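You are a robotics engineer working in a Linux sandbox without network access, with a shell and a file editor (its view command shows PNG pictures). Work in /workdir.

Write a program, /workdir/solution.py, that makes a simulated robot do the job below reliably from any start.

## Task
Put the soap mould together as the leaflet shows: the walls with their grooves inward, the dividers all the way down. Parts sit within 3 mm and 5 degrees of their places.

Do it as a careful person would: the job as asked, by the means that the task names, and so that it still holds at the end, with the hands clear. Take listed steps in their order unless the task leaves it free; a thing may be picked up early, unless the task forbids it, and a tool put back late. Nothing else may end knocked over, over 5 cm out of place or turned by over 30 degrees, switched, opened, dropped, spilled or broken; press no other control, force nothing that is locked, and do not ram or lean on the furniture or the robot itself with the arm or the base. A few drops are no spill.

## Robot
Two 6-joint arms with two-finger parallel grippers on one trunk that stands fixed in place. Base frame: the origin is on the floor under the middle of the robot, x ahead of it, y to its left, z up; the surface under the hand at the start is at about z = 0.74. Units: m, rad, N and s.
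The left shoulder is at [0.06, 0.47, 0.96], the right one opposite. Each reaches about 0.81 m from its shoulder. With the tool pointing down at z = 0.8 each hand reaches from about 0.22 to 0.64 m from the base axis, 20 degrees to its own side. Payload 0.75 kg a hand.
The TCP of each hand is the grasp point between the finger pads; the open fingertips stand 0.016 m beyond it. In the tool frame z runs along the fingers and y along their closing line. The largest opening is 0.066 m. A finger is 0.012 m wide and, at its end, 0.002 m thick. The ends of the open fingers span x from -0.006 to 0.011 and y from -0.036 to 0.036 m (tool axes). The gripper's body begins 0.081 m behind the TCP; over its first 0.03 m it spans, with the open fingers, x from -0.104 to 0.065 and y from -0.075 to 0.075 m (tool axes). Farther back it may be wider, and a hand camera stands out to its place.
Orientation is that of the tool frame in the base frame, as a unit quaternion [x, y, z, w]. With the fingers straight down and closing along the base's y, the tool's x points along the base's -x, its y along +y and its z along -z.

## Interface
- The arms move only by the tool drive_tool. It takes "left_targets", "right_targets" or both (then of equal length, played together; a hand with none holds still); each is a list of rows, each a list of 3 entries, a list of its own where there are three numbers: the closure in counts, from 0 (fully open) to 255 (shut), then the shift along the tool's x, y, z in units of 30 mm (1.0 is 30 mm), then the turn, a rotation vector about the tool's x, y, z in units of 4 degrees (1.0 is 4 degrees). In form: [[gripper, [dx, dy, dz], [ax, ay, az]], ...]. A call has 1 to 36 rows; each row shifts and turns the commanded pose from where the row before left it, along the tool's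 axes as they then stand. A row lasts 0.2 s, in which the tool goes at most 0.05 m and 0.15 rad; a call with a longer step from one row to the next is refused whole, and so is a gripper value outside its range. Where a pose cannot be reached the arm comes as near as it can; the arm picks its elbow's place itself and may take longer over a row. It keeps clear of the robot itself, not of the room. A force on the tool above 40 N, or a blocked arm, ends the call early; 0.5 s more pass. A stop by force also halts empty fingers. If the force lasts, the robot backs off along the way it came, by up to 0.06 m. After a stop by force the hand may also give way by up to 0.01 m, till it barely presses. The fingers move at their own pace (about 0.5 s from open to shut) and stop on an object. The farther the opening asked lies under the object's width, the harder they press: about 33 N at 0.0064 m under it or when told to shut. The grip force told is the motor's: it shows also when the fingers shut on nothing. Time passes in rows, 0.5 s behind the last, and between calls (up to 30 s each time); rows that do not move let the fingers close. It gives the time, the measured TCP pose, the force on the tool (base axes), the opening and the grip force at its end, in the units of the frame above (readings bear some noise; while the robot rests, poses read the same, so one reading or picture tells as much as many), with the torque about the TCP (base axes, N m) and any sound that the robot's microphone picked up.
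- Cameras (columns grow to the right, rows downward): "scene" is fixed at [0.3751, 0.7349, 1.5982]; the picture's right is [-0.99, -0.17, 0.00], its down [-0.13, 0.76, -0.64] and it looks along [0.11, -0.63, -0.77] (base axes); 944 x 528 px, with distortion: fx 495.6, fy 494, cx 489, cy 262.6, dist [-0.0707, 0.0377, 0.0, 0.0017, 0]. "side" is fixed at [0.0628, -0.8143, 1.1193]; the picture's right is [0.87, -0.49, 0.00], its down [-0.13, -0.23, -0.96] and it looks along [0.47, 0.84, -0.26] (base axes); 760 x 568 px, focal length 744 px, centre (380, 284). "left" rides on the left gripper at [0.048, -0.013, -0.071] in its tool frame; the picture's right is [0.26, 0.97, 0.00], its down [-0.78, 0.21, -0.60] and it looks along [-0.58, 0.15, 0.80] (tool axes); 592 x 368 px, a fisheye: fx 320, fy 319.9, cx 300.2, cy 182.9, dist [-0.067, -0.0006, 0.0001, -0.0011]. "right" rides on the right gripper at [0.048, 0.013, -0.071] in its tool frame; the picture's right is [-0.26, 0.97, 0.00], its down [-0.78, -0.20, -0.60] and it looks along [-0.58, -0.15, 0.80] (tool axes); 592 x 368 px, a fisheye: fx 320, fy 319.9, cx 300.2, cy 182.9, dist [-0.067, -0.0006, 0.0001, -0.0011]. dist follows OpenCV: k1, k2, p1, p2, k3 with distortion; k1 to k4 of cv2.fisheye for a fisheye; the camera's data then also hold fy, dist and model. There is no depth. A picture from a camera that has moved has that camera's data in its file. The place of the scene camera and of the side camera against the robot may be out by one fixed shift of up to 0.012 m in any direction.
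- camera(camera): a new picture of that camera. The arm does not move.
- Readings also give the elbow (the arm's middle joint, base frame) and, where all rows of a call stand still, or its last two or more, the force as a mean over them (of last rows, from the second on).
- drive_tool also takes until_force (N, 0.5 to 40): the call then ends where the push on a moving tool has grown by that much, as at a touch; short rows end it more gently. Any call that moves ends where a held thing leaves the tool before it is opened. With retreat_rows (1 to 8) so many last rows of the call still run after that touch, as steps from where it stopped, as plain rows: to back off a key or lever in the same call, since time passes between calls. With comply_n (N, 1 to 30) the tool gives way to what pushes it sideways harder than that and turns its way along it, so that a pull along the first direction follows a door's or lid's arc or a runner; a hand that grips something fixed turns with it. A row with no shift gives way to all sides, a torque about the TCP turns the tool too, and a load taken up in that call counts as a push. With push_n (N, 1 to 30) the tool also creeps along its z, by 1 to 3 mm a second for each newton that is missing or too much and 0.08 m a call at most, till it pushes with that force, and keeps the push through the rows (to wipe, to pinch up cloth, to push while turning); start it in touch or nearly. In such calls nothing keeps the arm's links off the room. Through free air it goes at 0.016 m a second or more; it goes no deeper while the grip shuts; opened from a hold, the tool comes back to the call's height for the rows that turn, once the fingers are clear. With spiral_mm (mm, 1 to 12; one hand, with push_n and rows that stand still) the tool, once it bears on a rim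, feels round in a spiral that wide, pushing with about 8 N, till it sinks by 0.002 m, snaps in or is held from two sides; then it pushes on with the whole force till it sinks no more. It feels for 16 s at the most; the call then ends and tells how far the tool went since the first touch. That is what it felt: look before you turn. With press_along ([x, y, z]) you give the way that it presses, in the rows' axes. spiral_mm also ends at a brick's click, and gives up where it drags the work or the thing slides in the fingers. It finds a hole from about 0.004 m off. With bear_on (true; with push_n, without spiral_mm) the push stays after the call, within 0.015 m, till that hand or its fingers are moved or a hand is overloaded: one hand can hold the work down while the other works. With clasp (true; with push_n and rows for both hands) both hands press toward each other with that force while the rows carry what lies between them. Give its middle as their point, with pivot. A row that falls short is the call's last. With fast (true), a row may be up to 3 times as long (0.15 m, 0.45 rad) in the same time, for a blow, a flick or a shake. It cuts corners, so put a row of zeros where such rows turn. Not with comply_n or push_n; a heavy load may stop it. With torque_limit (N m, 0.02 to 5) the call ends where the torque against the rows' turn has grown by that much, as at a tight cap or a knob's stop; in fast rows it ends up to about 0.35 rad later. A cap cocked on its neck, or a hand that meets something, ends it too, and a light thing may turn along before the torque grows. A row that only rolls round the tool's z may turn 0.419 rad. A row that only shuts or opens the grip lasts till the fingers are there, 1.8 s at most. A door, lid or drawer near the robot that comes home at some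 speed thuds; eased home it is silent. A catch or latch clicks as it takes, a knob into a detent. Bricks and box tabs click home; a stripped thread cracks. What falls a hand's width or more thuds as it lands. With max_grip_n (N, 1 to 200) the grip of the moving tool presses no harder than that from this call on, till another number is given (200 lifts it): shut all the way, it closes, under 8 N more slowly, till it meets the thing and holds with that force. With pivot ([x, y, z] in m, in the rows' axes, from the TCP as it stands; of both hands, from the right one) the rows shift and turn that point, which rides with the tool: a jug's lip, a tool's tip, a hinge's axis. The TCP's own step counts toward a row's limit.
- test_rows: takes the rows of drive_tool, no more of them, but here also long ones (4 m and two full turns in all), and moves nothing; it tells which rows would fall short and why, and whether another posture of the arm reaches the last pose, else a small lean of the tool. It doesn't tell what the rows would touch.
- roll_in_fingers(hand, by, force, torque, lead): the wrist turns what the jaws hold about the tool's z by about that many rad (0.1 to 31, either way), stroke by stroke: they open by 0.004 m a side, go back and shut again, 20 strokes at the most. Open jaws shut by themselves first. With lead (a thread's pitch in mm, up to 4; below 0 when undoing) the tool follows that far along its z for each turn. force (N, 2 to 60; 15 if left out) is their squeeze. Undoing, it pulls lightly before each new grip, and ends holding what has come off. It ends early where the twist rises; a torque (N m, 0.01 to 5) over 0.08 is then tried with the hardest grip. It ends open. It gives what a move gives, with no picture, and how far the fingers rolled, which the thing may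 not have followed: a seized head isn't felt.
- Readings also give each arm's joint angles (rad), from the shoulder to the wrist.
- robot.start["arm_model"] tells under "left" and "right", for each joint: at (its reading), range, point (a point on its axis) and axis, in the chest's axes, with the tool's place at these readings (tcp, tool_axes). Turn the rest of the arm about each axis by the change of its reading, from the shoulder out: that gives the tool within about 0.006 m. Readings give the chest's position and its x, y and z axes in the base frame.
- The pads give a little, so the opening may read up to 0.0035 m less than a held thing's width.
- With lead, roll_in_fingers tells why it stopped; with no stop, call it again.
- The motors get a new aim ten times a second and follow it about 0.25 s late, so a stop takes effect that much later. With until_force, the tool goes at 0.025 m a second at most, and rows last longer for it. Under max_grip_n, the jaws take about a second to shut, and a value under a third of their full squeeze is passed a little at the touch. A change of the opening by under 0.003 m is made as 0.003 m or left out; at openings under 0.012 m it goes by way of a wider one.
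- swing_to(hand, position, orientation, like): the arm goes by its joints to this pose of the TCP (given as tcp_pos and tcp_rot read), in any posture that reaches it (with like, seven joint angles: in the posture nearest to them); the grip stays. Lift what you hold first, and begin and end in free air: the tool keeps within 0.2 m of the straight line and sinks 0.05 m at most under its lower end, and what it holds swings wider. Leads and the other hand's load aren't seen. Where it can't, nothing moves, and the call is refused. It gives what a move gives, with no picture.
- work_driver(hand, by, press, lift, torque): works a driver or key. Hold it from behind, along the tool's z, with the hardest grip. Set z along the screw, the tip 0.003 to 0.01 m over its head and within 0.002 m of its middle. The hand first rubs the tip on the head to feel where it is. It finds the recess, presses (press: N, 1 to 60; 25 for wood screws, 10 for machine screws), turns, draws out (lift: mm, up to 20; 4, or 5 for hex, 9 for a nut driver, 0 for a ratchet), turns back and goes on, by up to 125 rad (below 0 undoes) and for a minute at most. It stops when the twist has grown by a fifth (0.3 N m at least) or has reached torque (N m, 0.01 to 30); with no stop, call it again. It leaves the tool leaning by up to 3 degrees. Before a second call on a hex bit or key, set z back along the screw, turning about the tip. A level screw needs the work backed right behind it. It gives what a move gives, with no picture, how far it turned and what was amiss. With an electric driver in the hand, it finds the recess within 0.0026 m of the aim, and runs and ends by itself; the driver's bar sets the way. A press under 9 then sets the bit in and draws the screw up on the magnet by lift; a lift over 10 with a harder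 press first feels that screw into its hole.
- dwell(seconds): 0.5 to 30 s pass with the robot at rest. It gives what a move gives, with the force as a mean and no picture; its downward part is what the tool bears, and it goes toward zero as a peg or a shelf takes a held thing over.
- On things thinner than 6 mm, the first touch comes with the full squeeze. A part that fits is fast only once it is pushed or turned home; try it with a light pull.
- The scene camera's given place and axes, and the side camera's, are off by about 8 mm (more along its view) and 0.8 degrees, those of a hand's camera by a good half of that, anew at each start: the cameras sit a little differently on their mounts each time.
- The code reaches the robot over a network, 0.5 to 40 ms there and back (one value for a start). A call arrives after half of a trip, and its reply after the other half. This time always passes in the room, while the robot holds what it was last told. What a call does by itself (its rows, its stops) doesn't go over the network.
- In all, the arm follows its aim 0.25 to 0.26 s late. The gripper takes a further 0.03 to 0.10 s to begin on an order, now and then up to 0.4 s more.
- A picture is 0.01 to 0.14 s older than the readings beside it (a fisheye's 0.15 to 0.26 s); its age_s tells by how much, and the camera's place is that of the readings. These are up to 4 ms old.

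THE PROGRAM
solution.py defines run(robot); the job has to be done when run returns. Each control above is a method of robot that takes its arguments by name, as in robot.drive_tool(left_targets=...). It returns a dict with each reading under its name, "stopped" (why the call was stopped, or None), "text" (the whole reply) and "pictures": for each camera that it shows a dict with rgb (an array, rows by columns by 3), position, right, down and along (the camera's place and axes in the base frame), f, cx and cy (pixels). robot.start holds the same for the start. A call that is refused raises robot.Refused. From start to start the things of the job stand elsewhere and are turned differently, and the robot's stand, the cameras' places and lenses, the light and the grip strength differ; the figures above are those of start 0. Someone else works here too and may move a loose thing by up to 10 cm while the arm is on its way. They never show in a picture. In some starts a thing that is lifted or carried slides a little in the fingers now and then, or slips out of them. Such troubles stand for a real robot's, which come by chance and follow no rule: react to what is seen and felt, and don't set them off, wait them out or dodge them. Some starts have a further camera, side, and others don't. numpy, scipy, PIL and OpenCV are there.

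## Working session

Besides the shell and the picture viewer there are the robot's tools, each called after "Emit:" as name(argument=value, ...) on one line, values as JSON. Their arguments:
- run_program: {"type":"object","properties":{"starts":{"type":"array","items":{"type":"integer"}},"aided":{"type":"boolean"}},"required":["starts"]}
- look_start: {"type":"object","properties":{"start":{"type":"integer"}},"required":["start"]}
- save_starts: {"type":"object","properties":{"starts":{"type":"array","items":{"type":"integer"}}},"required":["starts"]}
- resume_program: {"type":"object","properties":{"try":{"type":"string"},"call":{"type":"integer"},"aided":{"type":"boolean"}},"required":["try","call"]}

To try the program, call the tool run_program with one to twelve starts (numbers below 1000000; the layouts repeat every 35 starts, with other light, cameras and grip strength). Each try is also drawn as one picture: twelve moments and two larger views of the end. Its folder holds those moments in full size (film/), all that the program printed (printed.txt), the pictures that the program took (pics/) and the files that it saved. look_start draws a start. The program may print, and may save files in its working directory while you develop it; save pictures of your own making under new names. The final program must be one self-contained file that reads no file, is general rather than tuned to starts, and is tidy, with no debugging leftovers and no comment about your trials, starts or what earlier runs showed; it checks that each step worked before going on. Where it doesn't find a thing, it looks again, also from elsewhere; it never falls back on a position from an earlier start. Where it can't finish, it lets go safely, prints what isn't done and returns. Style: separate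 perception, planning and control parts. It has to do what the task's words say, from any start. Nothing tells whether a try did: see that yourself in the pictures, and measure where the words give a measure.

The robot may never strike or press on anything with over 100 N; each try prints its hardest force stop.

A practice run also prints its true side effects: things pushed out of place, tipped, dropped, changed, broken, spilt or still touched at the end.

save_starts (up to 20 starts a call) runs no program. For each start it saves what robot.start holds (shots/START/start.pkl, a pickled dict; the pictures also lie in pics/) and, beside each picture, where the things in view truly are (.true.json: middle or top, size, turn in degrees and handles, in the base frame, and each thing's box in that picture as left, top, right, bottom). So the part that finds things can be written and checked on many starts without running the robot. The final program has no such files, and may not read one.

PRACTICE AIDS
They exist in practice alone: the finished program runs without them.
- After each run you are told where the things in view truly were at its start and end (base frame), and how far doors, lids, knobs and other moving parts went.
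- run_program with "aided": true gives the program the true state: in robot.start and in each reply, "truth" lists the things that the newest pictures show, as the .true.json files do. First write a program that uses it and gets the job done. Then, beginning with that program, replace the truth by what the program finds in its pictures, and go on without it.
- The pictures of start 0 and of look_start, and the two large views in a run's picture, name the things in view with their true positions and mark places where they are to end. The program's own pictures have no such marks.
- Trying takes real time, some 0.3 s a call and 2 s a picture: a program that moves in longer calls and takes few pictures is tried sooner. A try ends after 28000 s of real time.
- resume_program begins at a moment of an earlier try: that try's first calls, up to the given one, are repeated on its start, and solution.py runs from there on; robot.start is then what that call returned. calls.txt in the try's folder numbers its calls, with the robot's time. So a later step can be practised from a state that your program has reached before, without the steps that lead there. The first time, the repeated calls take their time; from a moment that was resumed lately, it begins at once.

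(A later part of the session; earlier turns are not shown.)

View /workdir/v/m0.png

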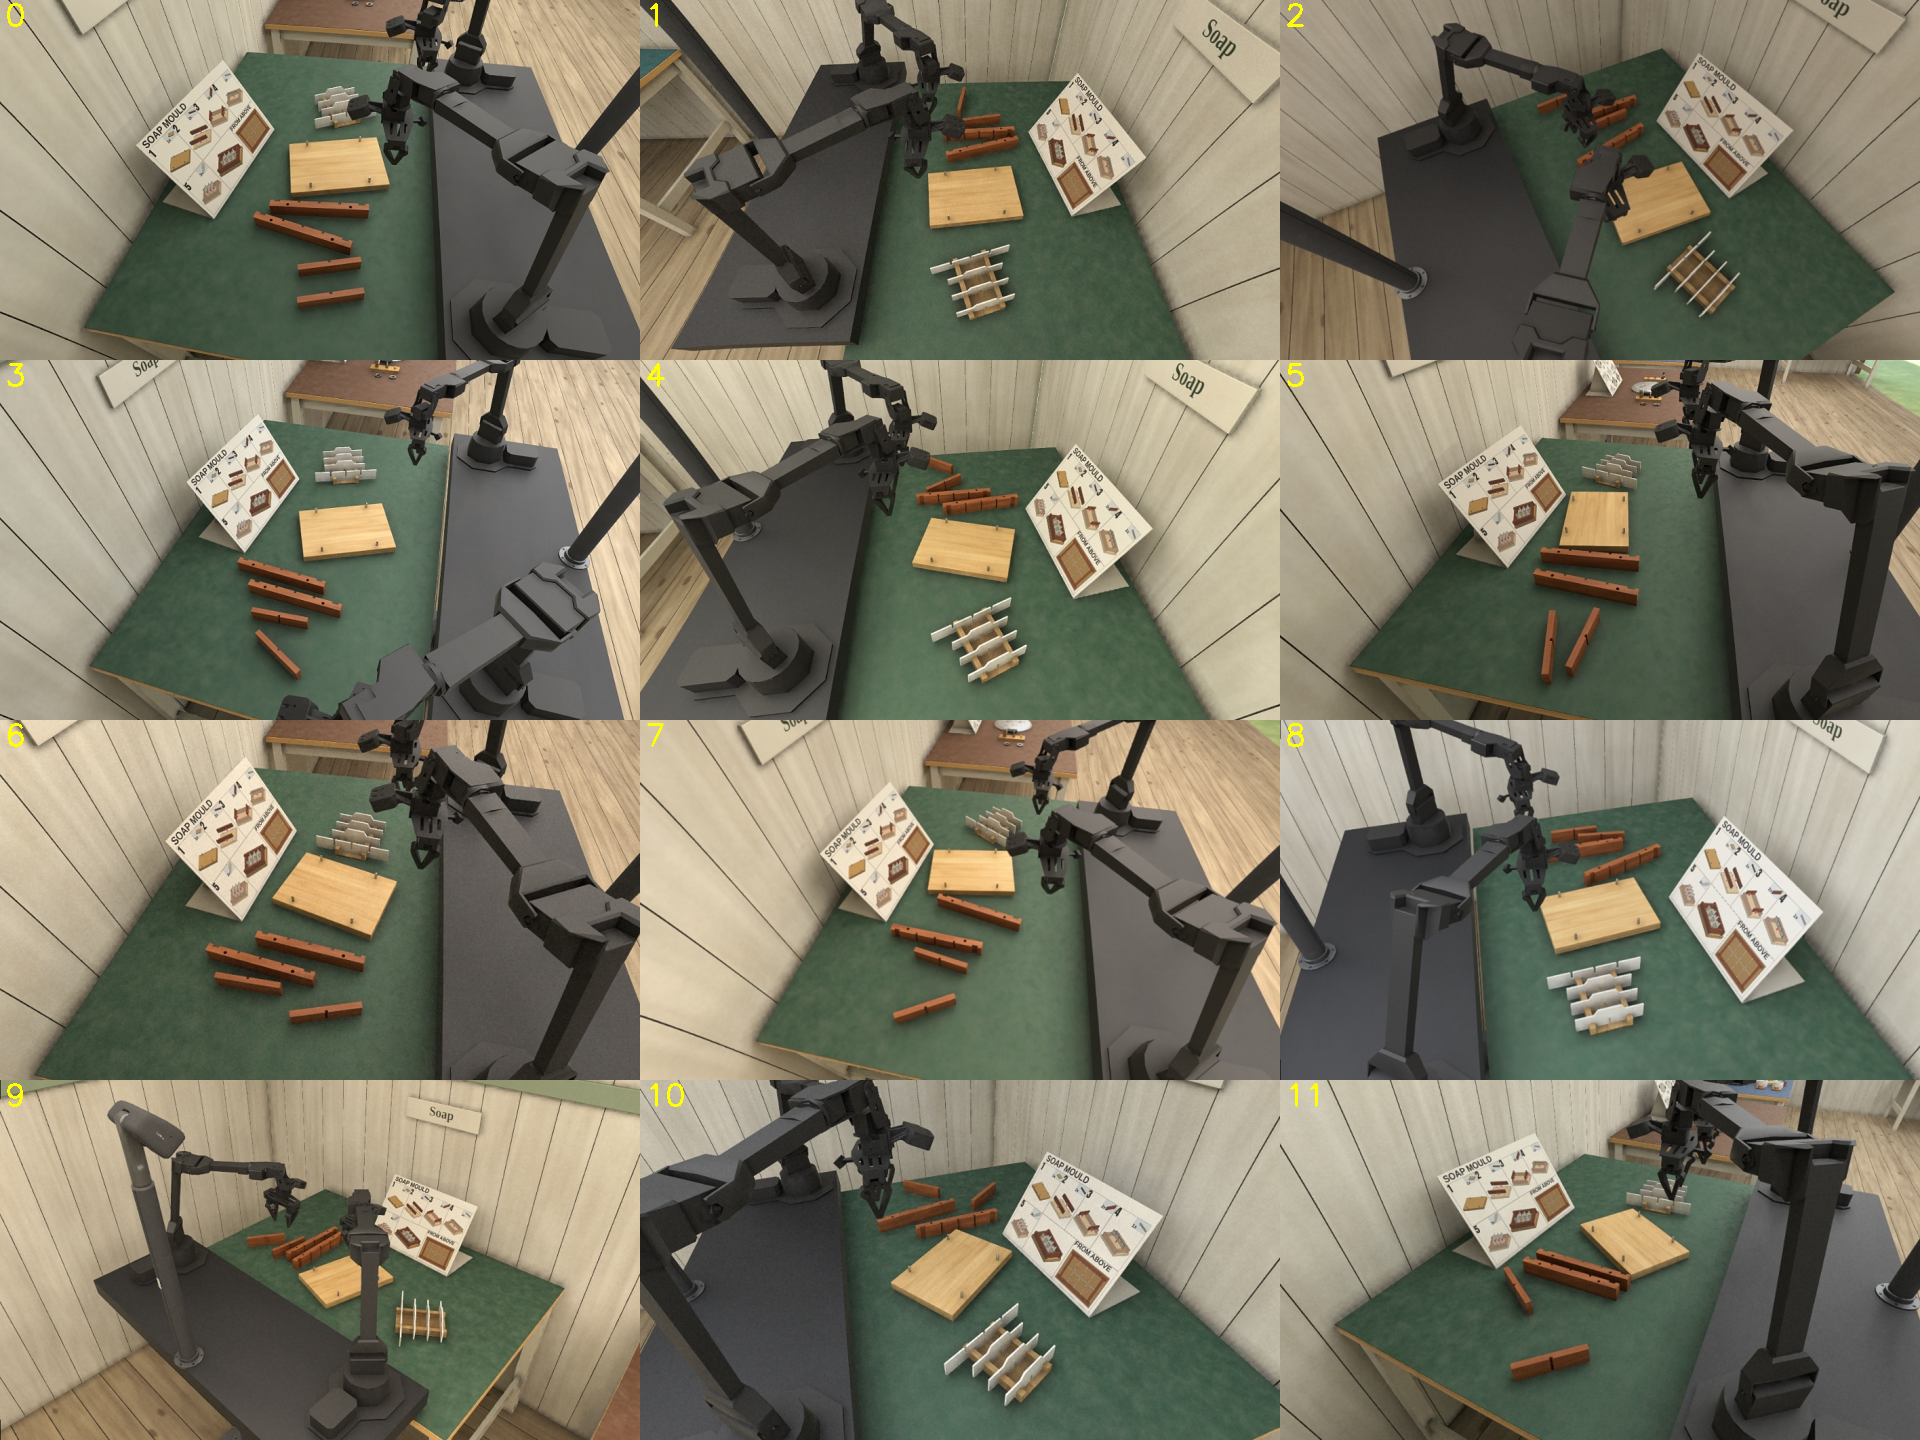

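View /workdir/v/m1.png

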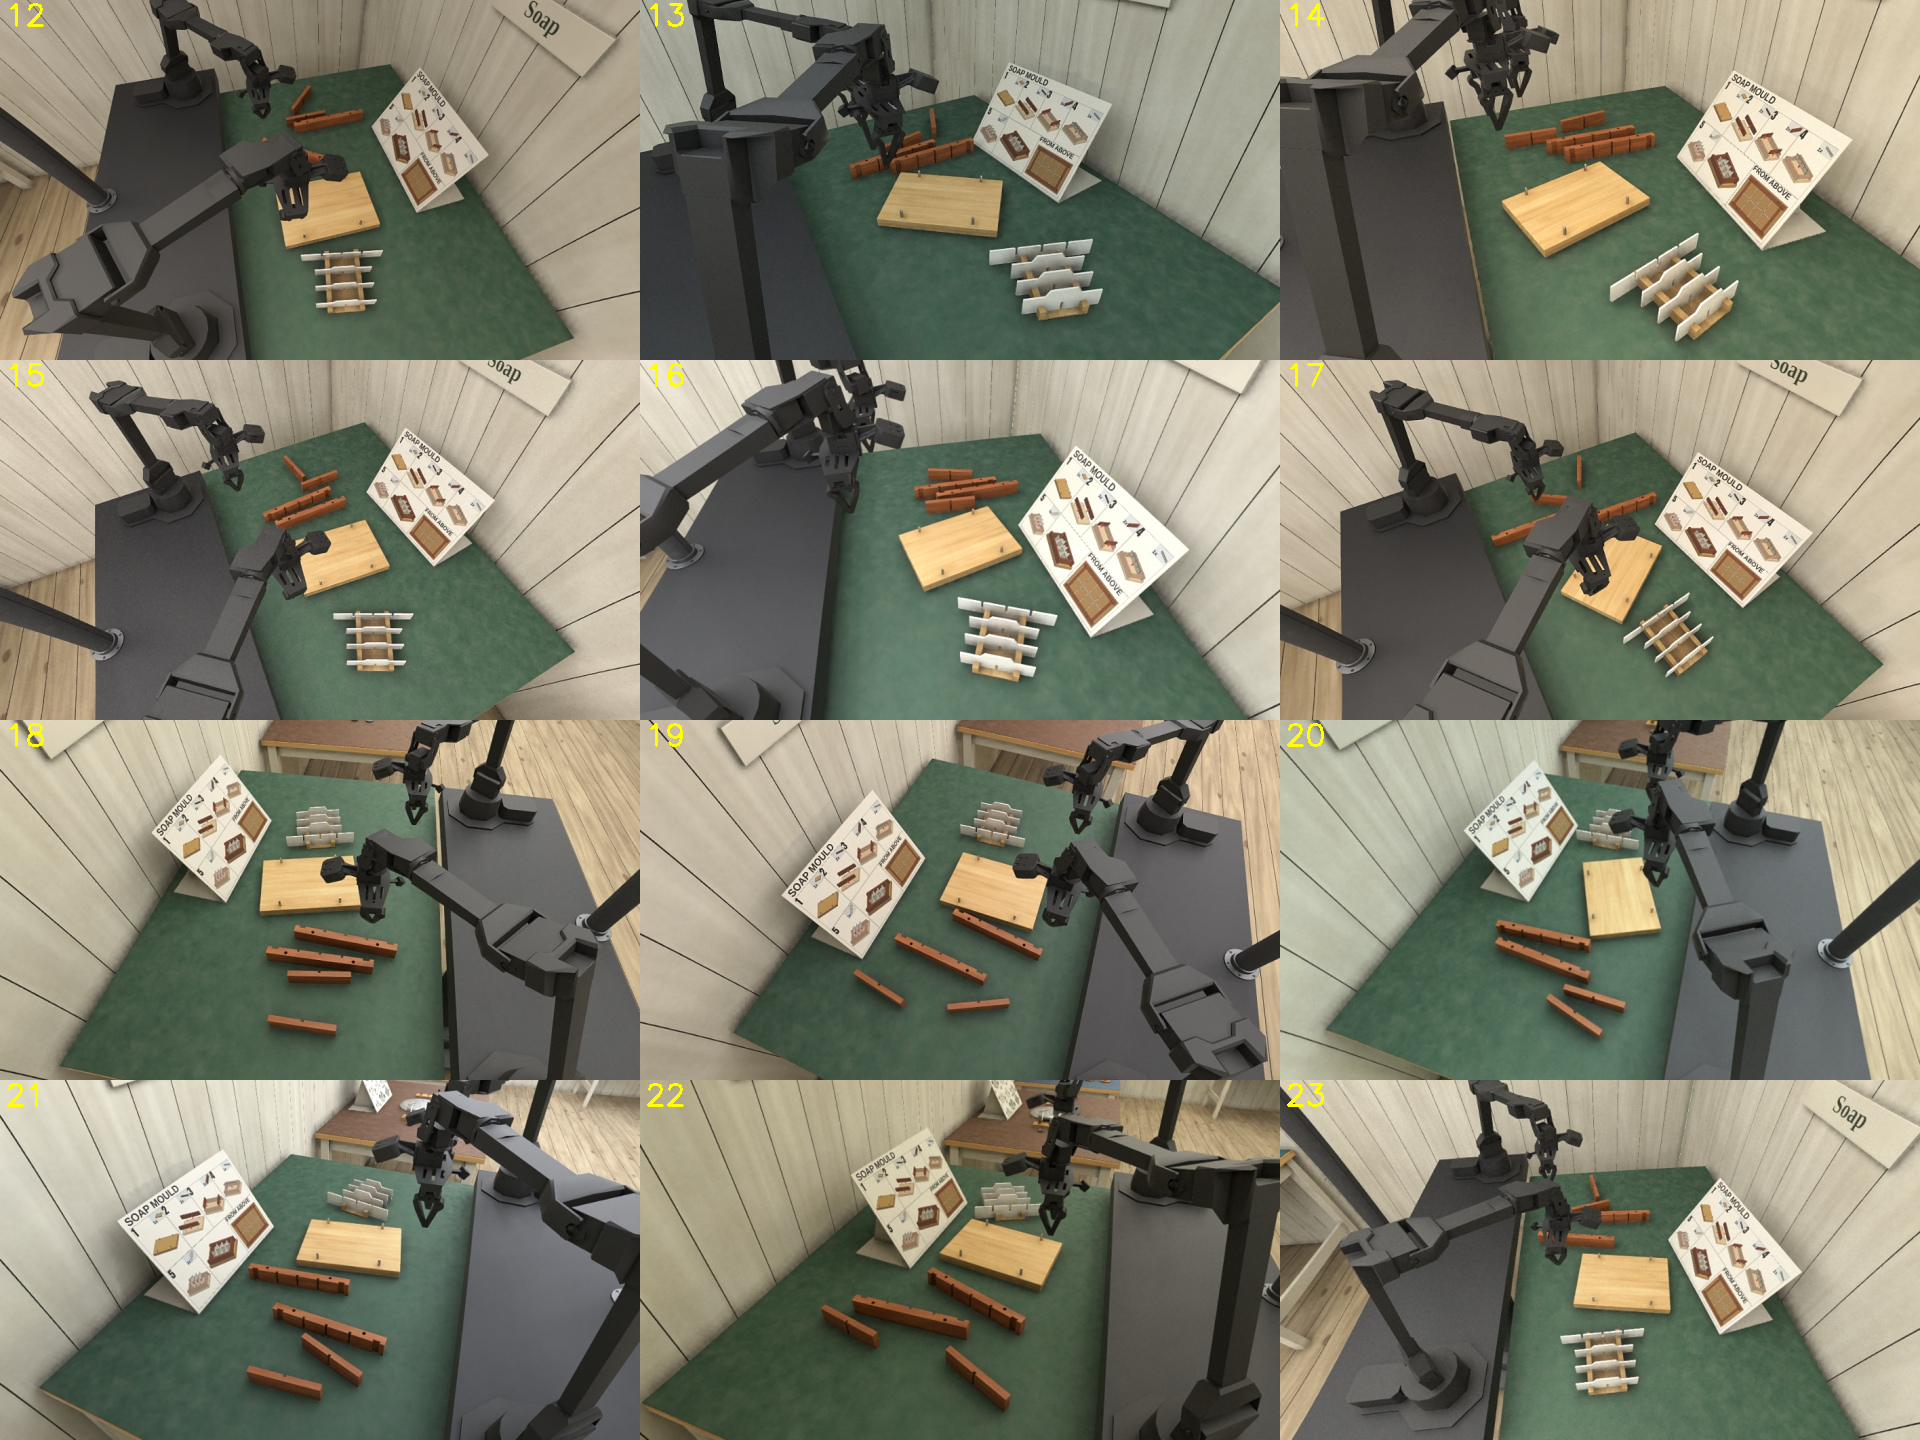

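View /workdir/v/m2.png

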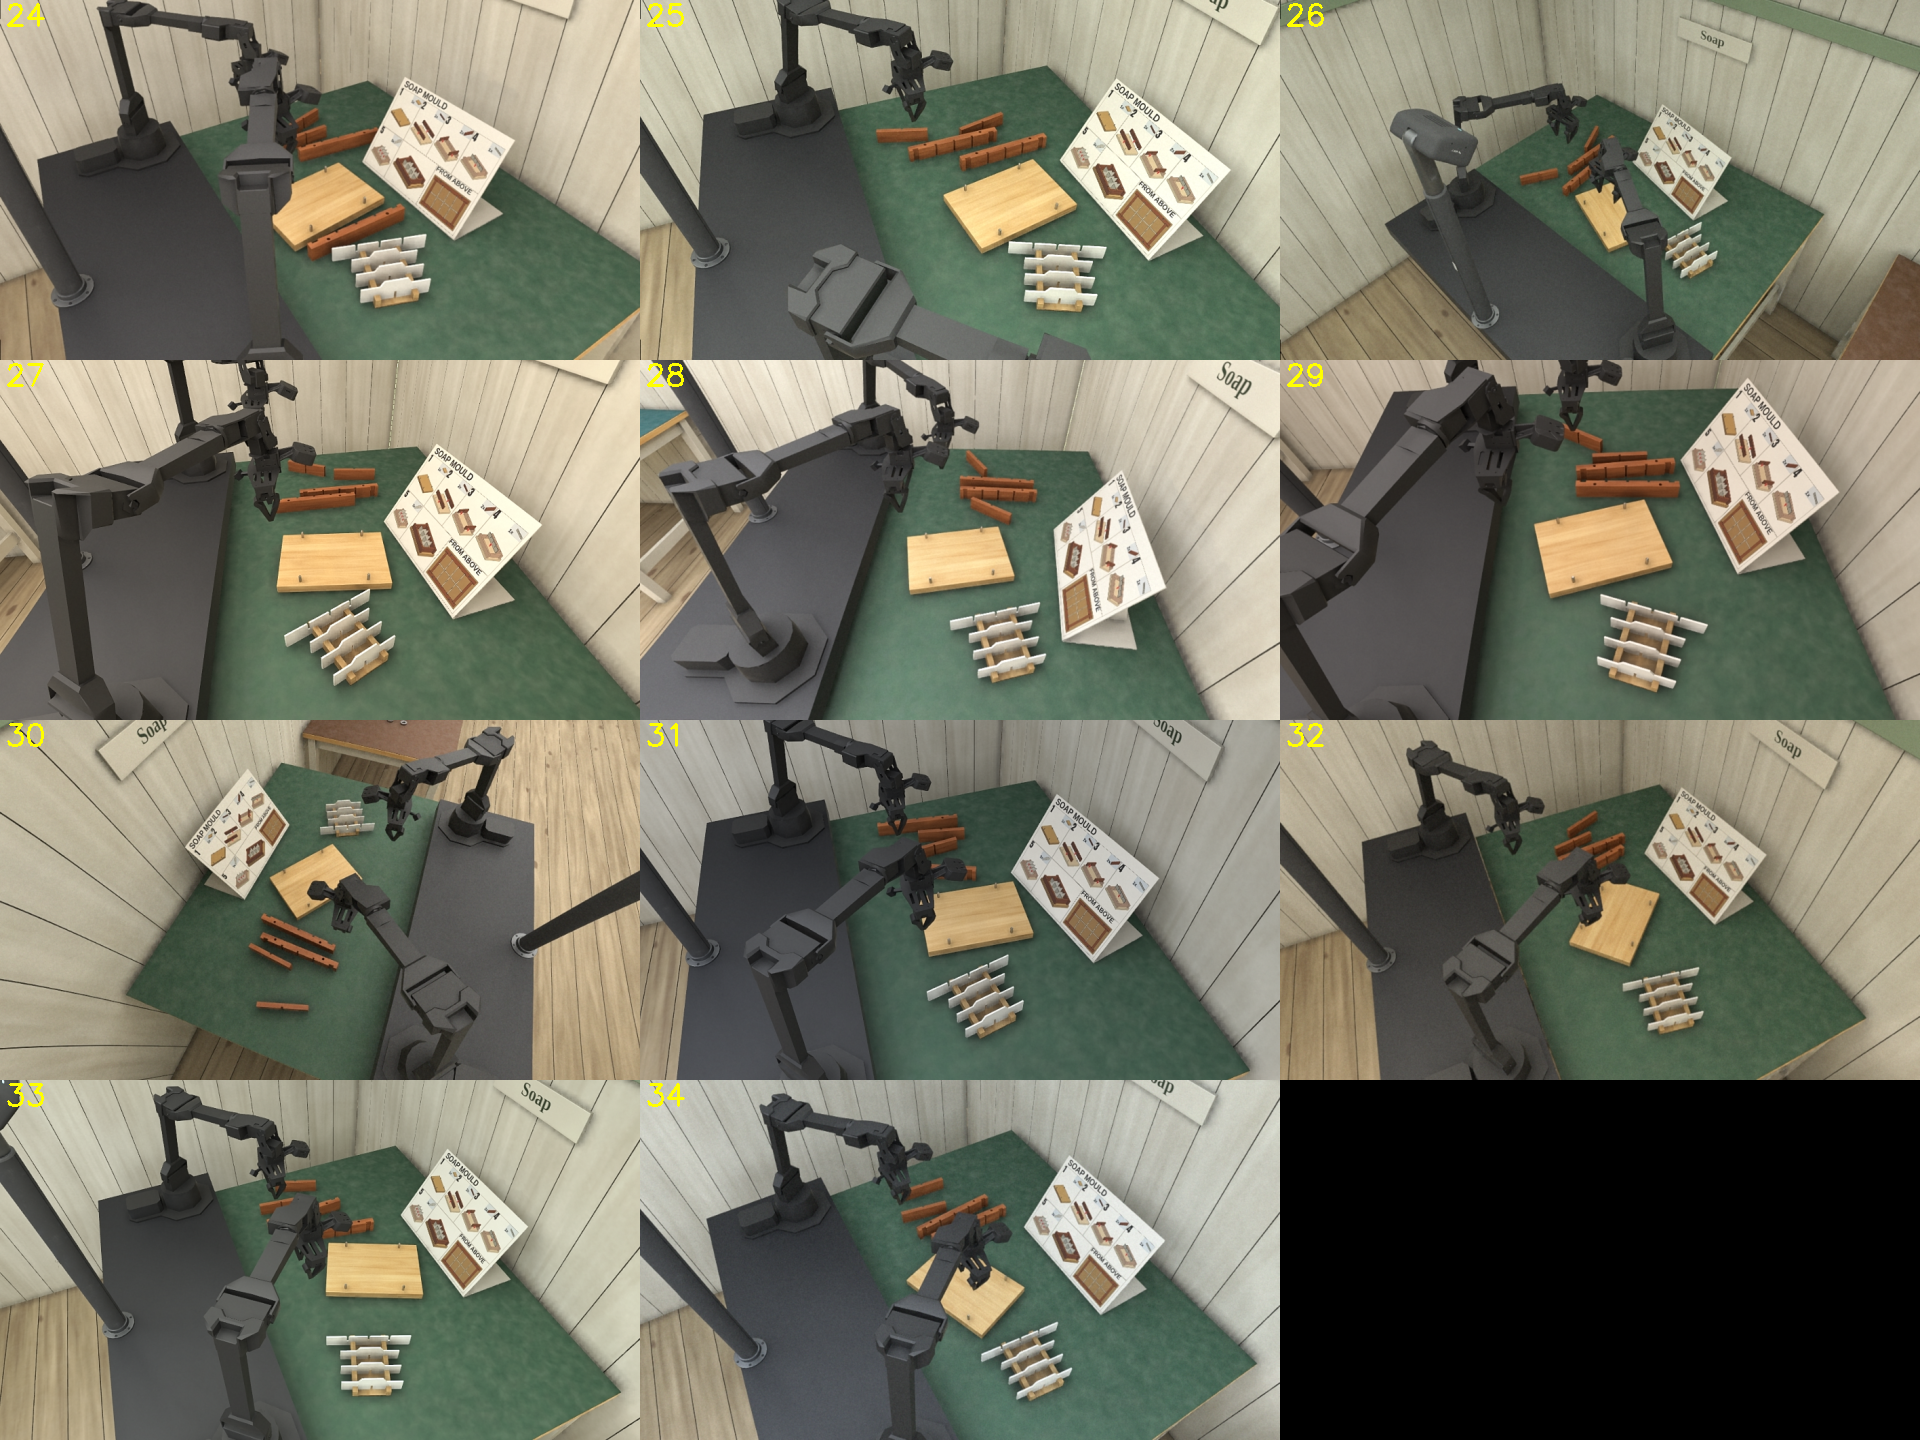

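```bash
mkdir -p /workdir/dev; cd /workdir; cat > dev/xbase.py <<'EOF'
import numpy as np, pickle, cv2, time, os
from scipy.spatial.transform import Rotation as Rot
np.set_printoptions(precision=4, suppress=True, linewidth=200)
class Rec:
    def __init__(s, robot):
        s.r=robot; s.log=[('start',{},robot.start)]; s.last=robot.start; s.Refused=robot.Refused; s.start=robot.start
    def __getattr__(s,n):
        def f(**k):
            o=getattr(s.r,n)(**k); s.log.append((n,k,o))
            if isinstance(o,dict) and 'left_tcp_pos' in o: s.last=o
            return o
        return f
    def save(s): pickle.dump(s.log,open('log.pkl','wb'))
def pose(o,h):
    T=np.eye(4); T[:3,:3]=Rot.from_quat(o[h+'_tcp_rot']).as_matrix(); T[:3,3]=o[h+'_tcp_pos']; return T
DOWN=np.diag([-1.,1,-1])
def mk(p,yaw=0,tilt=0,roll=0):
    T=np.eye(4); T[:3,:3]=Rot.from_euler('z',yaw,degrees=True).as_matrix()@Rot.from_euler('y',-tilt,degrees=True).as_matrix()@Rot.from_euler('x',roll,degrees=True).as_matrix()@DOWN; T[:3,3]=p; return T
def rows(A,B,g,step=0.03,ang=0.12,n=None):
    d=B[:3,3]-A[:3,3]; rv=Rot.from_matrix(A[:3,:3].T@B[:3,:3]).as_rotvec()
    n=n or max(1,int(np.ceil(max(np.linalg.norm(d)/step,np.linalg.norm(rv)/ang))))
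    out=[]; R=A[:3,:3]
    for i in range(n):
        out.append([g,(R.T@d/n/0.03).tolist(),(np.degrees(rv)/n/4).tolist()]); R=R@Rot.from_rotvec(rv/n).as_matrix()
    return out
def err(A,B):
    return np.r_[(A[:3,3]-B[:3,3])*1000, np.degrees(Rot.from_matrix(A[:3,:3]@B[:3,:3].T).as_rotvec())]
EOF
cat > dev/x1.py <<'EOF'
def run(robot):
    r=Rec(robot)
    print(os.getcwd(), os.listdir('.'), os.cpu_count())
    try:
        Z=[0,[0,0,0],[0,0,0]]
        h='left'
        T0=pose(r.last,h)
        for i in range(3):
            t=time.time(); o=r.drive_tool(left_targets=[Z]); print('zero',err(pose(o,h),T0),o['time_s'],time.time()-t, list(o['pictures']) if 'pictures' in o else None)
        print(o['text']); print(o.keys())
        cmd=T0
        B=mk([0.45,0.15,0.93])
        print(r.test_rows(left_targets=rows(cmd,B,0)))
        o=r.drive_tool(left_targets=rows(cmd,B,0)); cmd=B; print('move',err(pose(o,h),B),o['left_wrist_force'])
        for i in range(3):
            o=r.drive_tool(left_targets=[Z]); print('zero',err(pose(o,h),B),o['left_wrist_force'])
        for ax in range(3):
            for sg in (1,-1):
                for i in range(8):
                    N=cmd.copy(); N[ax,3]+=sg*0.002
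                    o=r.drive_tool(left_targets=rows(cmd,N,0)); cmd=N; print(ax,(cmd[:3,3]-B[:3,3])*1000,err(pose(o,h),B),o['left_wrist_force'],o['left_joint angles'])
        o=r.camera(camera='left'); print(o.keys(), o['text'])
    finally: r.save()
EOF
cat dev/xbase.py dev/x1.py > solution.py
```

```text
(no output)
```

Emit:
run_program(starts=[0], aided=true)

```text
start 0: the program ran to its end; ended at 40 s after 57 calls; force stops 0; side effects: none; picture: runs/003_start0/film.png
truly, at the start (base frame, m): soap mould base middle [0.484, -0.012, 0.765], turned -165.0 degrees; long side wall middle [0.509, 0.175, 0.762], turned 6.0 degrees; short end wall middle [0.433, 0.435, 0.762], turned 17.0 degrees; long side wall middle [0.543, 0.262, 0.762], turned -11.0 degrees; short end wall middle [0.45, 0.352, 0.762], turned 17.0 degrees; long divider middle [0.482, -0.247, 0.768], turned 27.0 degrees; short divider middle [0.503, -0.288, 0.777], turned 27.0 degrees; short divider middle [0.524, -0.329, 0.777], turned 27.0 degrees; short divider middle [0.545, -0.37, 0.777], turned 27.0 degrees; divider rack middle [0.513, -0.308, 0.754], turned -63.0 degrees
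truly, at the end (base frame, m): soap mould base middle [0.484, -0.012, 0.765], turned -165.0 degrees; long side wall middle [0.509, 0.175, 0.762], turned 6.0 degrees; short end wall middle [0.433, 0.435, 0.762], turned 17.0 degrees; long side wall middle [0.543, 0.262, 0.762], turned -11.0 degrees; short end wall middle [0.45, 0.352, 0.762], turned 17.0 degrees; long divider middle [0.482, -0.247, 0.768], turned 27.0 degrees; short divider middle [0.503, -0.288, 0.777], turned 27.0 degrees; short divider middle [0.524, -0.329, 0.777], turned 27.0 degrees; short divider middle [0.545, -0.37, 0.777], turned 27.0 degrees; divider rack middle [0.513, -0.308, 0.754], turned -63.0 degrees; leaflet middle [0.875, 0.022, 0.873], turned -100.0 degrees
    5.4    -3.8     0.2292  0.4584  0.    ] [-4.9, 4.8, -2.6] [0.679, 0.55, 0.0, 1.218, 0.002, 1.381, 0.679]
1 [0. 2. 0.] [ 0.3     3.2     0.     -0.1146  0.      0.1146] [-7.1, 6.8, -2.5] [0.681, 0.55, 0.0, 1.204, 0.003, 1.386, 0.681]
1 [0. 0. 0.] [ 0.7     1.7     1.6    -0.3438 -0.1146  0.1146] [-8.3, 7.2, -2.4] [0.682, 0.55, 0.0, 1.199, 0.003, 1.389, 0.682]
2 [0. 0. 2.] [ 0.5     1.2     3.2    -0.3438 -0.1146  0.1146] [-8.4, 6.7, -2.2] [0.684, 0.55, 0.0, 1.192, 0.003, 1.395, 0.684]
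2 [0. 0. 4.] [ 0.1     1.5     3.7    -0.2292  0.      0.1146] [-8.4, 6.5, -2.8] [0.684, 0.55, 0.0, 1.19, 0.003, 1.398, 0.684]
2 [0. 0. 6.] [-0.1     1.6     4.4    -0.1146  0.1146  0.1146] [-7.1, 5.7, -1.8] [0.684, 0.552, 0.0, 1.189, 0.003, 1.403, 0.684]
2 [0. 0. 8.] [ 0.4     1.2     6.9    -0.1146  0.1146  0.1146] [-7.7, 6.5, -3.6] [0.684, 0.552, 0.0, 1.18, 0.003, 1.41, 0.684]
2 [ 0.  0. 10.] [ 0.5     0.9     8.9    -0.1146  0.1146  0.1146] [-7.4, 6.6, -3.7] [0.684, 0.552, 0.0, 1.173, 0.003, 1.417, 0.684]
2 [ 0.  0. 12.] [ 0.6     0.8    10.6    -0.1146  0.1146  0.1146] [-7.2, 6.5, -3.8] [0.684, 0.552, 0.0, 1.168, 0.003, 1.422, 0.684]
2 [ 0.  0. 14.] [ 0.6     0.3    13.6    -0.1146  0.1146  0.1146] [-7.3, 6.6, -2.4] [0.686, 0.552, 0.0, 1.157, 0.003, 1.435, 0.686]
2 [ 0.  0. 16.] [ 0.2     0.3    14.5     0.      0.2292  0.1146] [-7.2, 6.2, -3.2] [0.686, 0.552, 0.0, 1.154, 0.003, 1.44, 0.686]
2 [ 0.  0. 14.] [ 0.2     0.2    14.6     0.      0.2292  0.1146] [-1.2, 0.7, 0.7] [0.686, 0.552, 0.0, 1.154, 0.003, 1.44, 0.686]
2 [ 0.  0. 12.] [ 1.2    -0.6    14.4    -0.2292  0.      0.1146] [2.2, -1.5, 1.0] [0.686, 0.552, 0.0, 1.154, 0.003, 1.435, 0.686]
2 [ 0.  0. 10.] [ 1.6    -1.1    13.2    -0.4584 -0.3438  0.1146] [4.2, -2.5, 3.1] [0.686, 0.552, 0.0, 1.157, 0.003, 1.424, 0.686]
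2 [0. 0. 8.] [ 1.3    -0.6    10.3    -0.3438 -0.2292  0.1146] [3.7, -3.0, 2.5] [0.686, 0.552, 0.0, 1.166, 0.003, 1.417, 0.686]
2 [0. 0. 6.] [ 0.8    -0.6     9.3    -0.3438 -0.2292  0.1146] [1.2, -1.4, 1.3] [0.686, 0.552, 0.0, 1.169, 0.003, 1.414, 0.686]
2 [0. 0. 4.] [ 1.2    -0.4     6.9    -0.3438 -0.2292  0.1146] [4.0, -3.0, 2.3] [0.686, 0.552, 0.0, 1.178, 0.003, 1.405, 0.686]
2 [0. 0. 2.] [ 1.1    -0.5     5.6    -0.3438 -0.3438  0.1146] [3.5, -3.5, 3.1] [0.686, 0.552, 0.0, 1.183, 0.003, 1.4, 0.686]
2 [0. 0. 0.] [ 0.9    -0.6     5.     -0.4584 -0.3438  0.1146] [1.2, -0.8, 2.8] [0.686, 0.552, 0.0, 1.185, 0.003, 1.396, 0.686]
dict_keys(['stopped', 'text', 'taken', 'truth', 'pictures']) taken
```

```bash
cd /workdir; ls -R runs | head -40; cut -c1-260 runs/003_start0/printed.txt | head -75; head -5 runs/003_start0/calls.txt
```

```text
runs:
003_start0

runs/003_start0:
calls.txt
film
film.png
log.pkl
pics
printed.txt
solution.py

runs/003_start0/film:
00_0s.png
01_5s.png
02_5s.png
03_11s.png
04_17s.png
05_22s.png
06_22s.png
07_28s.png
08_34s.png
09_40s.png
10_40s.png
11_40s.png

runs/003_start0/pics:
000_left.json
000_left.png
000_right.json
000_right.png
000_scene.json
000_scene.png
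000_side.json
000_side.png
064_left.json
064_left.png
/workdir/runs/003_start0 ['.link', 'solution.py', 'printed.txt', 'pics'] 2
zero [0.  0.  0.1 0.  0.  0. ] 0.8 0.3807966709136963 []
zero [0.  0.  0.1 0.  0.  0. ] 1.5 0.3255620002746582 []
zero [ 0.     -0.1     0.1    -0.1146  0.0001  0.0005] 2.2 0.32793641090393066 []
time_s: 2.2
left_tcp_pos: [0.3228, 0.1456, 1.0131]
left_tcp_rot: [0.001, 1.0, 0.004, -0.004]
left_wrist_force: [-1.5, 0.7, -1.7]
left_mean force: [-0.88, 1.25, -0.95]
left_moment: [-0.01, -0.04, 0.01]
left_width: 0.066
left_grip_force: 0.1
left_joint angles: [0.89, 0.211, 0.0, 1.452, 0.0, 1.491, 0.888]
left_elbow: [0.1359, 0.376, 1.241]
right_tcp_pos: [0.2612, -0.1253, 1.0735]
right_tcp_rot: [0.0, 1.0, -0.005, -0.004]
right_wrist_force: [-0.5, -0.9, -1.5]
right_mean force: [-0.77, -1.01, -0.75]
right_moment: [0.03, -0.07, -0.02]
right_width: 0.066
right_grip_force: 0.1
right_joint angles: [1.042, 0.147, 0.0, 1.34, 0.002, 1.667, 1.04]
right_elbow: [0.112, -0.3809, 1.248]
left joints allow a turn about the tool's z of: [3.84, -2.094]
chest position: [-0.0001, 0.0001, 0.9598]
chest axes: [[1.0, 0.0, 0.0], [0.0, 1.0, 0.0], [0.0, 0.0, 1.0]]
dict_keys(['stopped', 'text', 'time_s', 'left_tcp_pos', 'left_tcp_rot', 'left_wrist_force', 'left_mean force', 'left_moment', 'left_width', 'left_grip_force', 'left_joint angles', 'left_elbow', 'right_tcp_pos', 'right_tcp_rot', 'right_wrist_force', 'right_mean
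{'stopped': None, 'text': 'every row is in reach', 'every row is in reach': '', 'truth': [{'name': 'soap mould base', 'centre': [0.484, -0.012, 0.765], 'size': [0.31, 0.216, 0.05], 'yaw': -165.0, 'tilt': 0, 'foot_top_z': [0.74, 0.79]}, {'name': 'long side wall
move [-3.3     0.8     3.9     0.1146  0.1146  0.3438] [-8.6, 7.2, -1.0]
zero [-2.5     0.6     3.6     0.1146  0.      0.3438] [-8.8, 6.1, -1.4]
zero [-2.3     0.5     3.7     0.1146  0.      0.3438] [-8.3, 7.6, -1.3]
zero [-2.1     0.4     3.7     0.1146  0.      0.3438] [-7.0, 6.4, -1.1]
0 [2. 0. 0.] [ 0.2    -0.2     4.4    -0.1146 -0.2292  0.3438] [-9.5, 7.4, -2.5] [0.688, 0.552, 0.0, 1.185, 0.0, 1.4, 0.691]
0 [4. 0. 0.] [ 3.1    -0.3     3.5    -0.1146 -0.2292  0.3438] [-10.3, 8.4, -1.8] [0.684, 0.562, 0.0, 1.171, 0.0, 1.405, 0.688]
0 [6. 0. 0.] [ 4.8     0.3     3.8    -0.1146 -0.2292  0.3438] [-9.5, 7.5, -2.8] [0.681, 0.565, 0.0, 1.166, 0.0, 1.407, 0.684]
0 [8. 0. 0.] [ 6.3    -0.4     3.7    -0.1146 -0.2292  0.3438] [-8.7, 7.4, -1.4] [0.681, 0.571, 0.0, 1.155, 0.0, 1.41, 0.684]
0 [10.  0.  0.] [ 8.9    -1.4     3.     -0.1146 -0.2292  0.2292] [-10.2, 7.7, -2.2] [0.679, 0.581, 0.0, 1.14, 0.0, 1.415, 0.682]
0 [12.  0.  0.] [10.1    -1.3     3.     -0.1146 -0.2292  0.2292] [-10.3, 7.0, -2.8] [0.677, 0.586, 0.0, 1.133, 0.0, 1.419, 0.679]
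0 [14.  0.  0.] [13.1    -1.2     2.7    -0.1146 -0.3438  0.2292] [-9.0, 6.2, -3.0] [0.674, 0.595, 0.0, 1.119, 0.0, 1.424, 0.675]
0 [16.  0.  0.] [14.4    -1.2     2.9    -0.1146 -0.2292  0.2292] [-10.8, 7.7, -1.9] [0.67, 0.599, 0.0, 1.11, 0.0, 1.428, 0.674]
0 [14.  0.  0.] [14.5    -1.2     2.9    -0.1146 -0.2292  0.2292] [-0.9, -0.8, 2.1] [0.67, 0.599, 0.0, 1.11, 0.0, 1.428, 0.674]
0 [12.  0.  0.] [13.9    -0.5     1.4     0.     -0.1146  0.2292] [5.2, -3.0, 2.9] [0.67, 0.599, 0.0, 1.115, 0.0, 1.426, 0.674]
0 [10.  0.  0.] [12.2     0.     -2.2     0.2292  0.2292  0.2292] [6.5, -4.4, 3.2] [0.672, 0.6, 0.0, 1.127, 0.0, 1.421, 0.674]
0 [8. 0. 0.] [10.2    -0.3    -4.6     0.3438  0.4584  0.1146] [6.6, -6.3, 1.9] [0.675, 0.6, 0.0, 1.134, 0.0, 1.417, 0.675]
0 [6. 0. 0.] [ 7.5    -0.1    -8.8     0.5729  0.8021  0.    ] [8.5, -6.2, 0.7] [0.677, 0.599, 0.0, 1.15, 0.002, 1.41, 0.677]
0 [4. 0. 0.] [  6.2      0.6    -10.9      0.6875   1.0313   0.    ] [9.8, -7.5, 1.4] [0.677, 0.599, 0.0, 1.157, 0.002, 1.407, 0.677]
0 [2. 0. 0.] [  3.7      1.     -15.3      0.9167   1.2604   0.    ] [10.3, -8.4, -0.2] [0.681, 0.599, 0.0, 1.175, 0.002, 1.398, 0.679]
0 [0. 0. 0.] [  1.9      1.     -14.8      0.9167   1.2604   0.1146] [10.4, -8.8, 0.7] [0.682, 0.593, 0.0, 1.182, 0.002, 1.395, 0.682]
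1 [0. 2. 0.] [  0.       1.7    -14.8      0.9167   1.1459   0.1146] [11.4, -8.8, 0.0] [0.684, 0.585, 0.0, 1.196, 0.002, 1.389, 0.684]
1 [0. 4. 0.] [ -1.2      2.7    -14.8      0.9167   1.2604   0.1146] [10.3, -9.5, 0.5] [0.684, 0.579, 0.0, 1.204, 0.002, 1.386, 0.684]
1 [0. 6. 0.] [ -0.9      4.5    -14.1      0.9167   1.2604   0.2292] [10.4, -8.2, 0.6] [0.681, 0.576, 0.0, 1.21, 0.002, 1.384, 0.682]
1 [0. 8. 0.] [ -0.9      6.1    -13.6      0.9167   1.2604   0.1146] [9.7, -8.0, 0.2] [0.677, 0.571, 0.0, 1.215, 0.002, 1.382, 0.679]
1 [ 0. 10.  0.] [ -0.4      8.7    -14.2      0.9167   1.2604   0.1146] [10.3, -9.0, -0.4] [0.674, 0.567, 0.0, 1.223, 0.002, 1.379, 0.674]
1 [ 0. 12.  0.] [ -0.5     11.3    -13.9      0.9167   1.2604   0.1146] [10.4, -8.7, 0.0] [0.67, 0.562, 0.0, 1.232, 0.002, 1.375, 0.67]
1 [ 0. 14.  0.] [  0.      12.7    -13.6      0.9167   1.2604   0.2292] [10.5, -8.6, 0.5] [0.667, 0.559, 0.0, 1.237, 0.002, 1.374, 0.668]
1 [ 0. 16.  0.] [ -0.8     14.5    -13.3      0.8021   1.2604   0.2292] [10.2, -8.8, 0.3] [0.665, 0.552, 0.0, 1.246, 0.002, 1.37, 0.667]
1 [ 0. 14.  0.] [ -0.9     14.6    -13.2      0.8021   1.2604   0.2292] [8.9, -6.3, 0.4] [0.665, 0.552, 0.0, 1.248, 0.002, 1.37, 0.667]
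1 [ 0. 12.  0.] [ -0.9     14.4    -13.       0.8021   1.2604   0.2292] [-0.8, 0.4, -3.5] [0.665, 0.552, 0.0, 1.248, 0.002, 1.37, 0.667]
1 [ 0. 10.  0.] [ -0.7     12.8    -11.7      0.6875   1.0313   0.1146] [-2.9, 2.4, -3.7] [0.667, 0.55, 0.0, 1.243, 0.002, 1.37, 0.667]
1 [0. 8. 0.] [-1.2     9.4    -8.6     0.4584  0.8021  0.    ] [-4.0, 2.3, -2.4] [0.674, 0.55, 0.0, 1.234, 0.002, 1.374, 0.672]
1 [0. 6. 0.] [-0.9     7.4    -6.      0.2292  0.573   0.    ] [-4.8, 4.2, -2.3] [0.675, 0.55, 0.0, 1.225, 0.002, 1.377, 0.674]
1 [0. 4. 0.] [-0.8     5.4    -3.8     0.2292  0.4584  0.    ] [-4.9, 4.8, -2.6] [0.679, 0.55, 0.0, 1.218, 0.002, 1.381, 0.679]
1 [0. 2. 0.] [ 0.3     3.2     0.     -0.1146  0.      0.1146] [-7.1, 6.8, -2.5] [0.681, 0.55, 0.0, 1.204, 0.003, 1.386, 0.681]
1 [0. 0. 0.] [ 0.7     1.7     1.6    -0.3438 -0.1146  0.1146] [-8.3, 7.2, -2.4] [0.682, 0.55, 0.0, 1.199, 0.003, 1.389, 0.682]
2 [0. 0. 2.] [ 0.5     1.2     3.2    -0.3438 -0.1146  0.1146] [-8.4, 6.7, -2.2] [0.684, 0.55, 0.0, 1.192, 0.003, 1.395, 0.684]
2 [0. 0. 4.] [ 0.1     1.5     3.7    -0.2292  0.      0.1146] [-8.4, 6.5, -2.8] [0.684, 0.55, 0.0, 1.19, 0.003, 1.398, 0.684]
2 [0. 0. 6.] [-0.1     1.6     4.4    -0.1146  0.1146  0.1146] [-7.1, 5.7, -1.8] [0.684, 0.552, 0.0, 1.189, 0.003, 1.403, 0.684]
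2 [0. 0. 8.] [ 0.4     1.2     6.9    -0.1146  0.1146  0.1146] [-7.7, 6.5, -3.6] [0.684, 0.552, 0.0, 1.18, 0.003, 1.41, 0.684]
2 [ 0.  0. 10.] [ 0.5     0.9     8.9    -0.1146  0.1146  0.1146] [-7.4, 6.6, -3.7] [0.684, 0.552, 0.0, 1.173, 0.003, 1.417, 0.684]
2 [ 0.  0. 12.] [ 0.6     0.8    10.6    -0.1146  0.1146  0.1146] [-7.2, 6.5, -3.8] [0.684, 0.552, 0.0, 1.168, 0.003, 1.422, 0.684]
2 [ 0.  0. 14.] [ 0.6     0.3    13.6    -0.1146  0.1146  0.1146] [-7.3, 6.6, -2.4] [0.686, 0.552, 0.0, 1.157, 0.003, 1.435, 0.686]
2 [ 0.  0. 16.] [ 0.2     0.3    14.5     0.      0.2292  0.1146] [-7.2, 6.2, -3.2] [0.686, 0.552, 0.0, 1.154, 0.003, 1.44, 0.686]
2 [ 0.  0. 14.] [ 0.2     0.2    14.6     0.      0.2292  0.1146] [-1.2, 0.7, 0.7] [0.686, 0.552, 0.0, 1.154, 0.003, 1.44, 0.686]
2 [ 0.  0. 12.] [ 1.2    -0.6    14.4    -0.2292  0.      0.1146] [2.2, -1.5, 1.0] [0.686, 0.552, 0.0, 1.154, 0.003, 1.435, 0.686]
2 [ 0.  0. 10.] [ 1.6    -1.1    13.2    -0.4584 -0.3438  0.1146] [4.2, -2.5, 3.1] [0.686, 0.552, 0.0, 1.157, 0.003, 1.424, 0.686]
1 0.8 s drive_tool
2 1.5 s drive_tool
3 2.2 s drive_tool
4 2.2 s test_rows
5 3.9 s drive_tool
```

View /workdir/runs/003_start0/film.png

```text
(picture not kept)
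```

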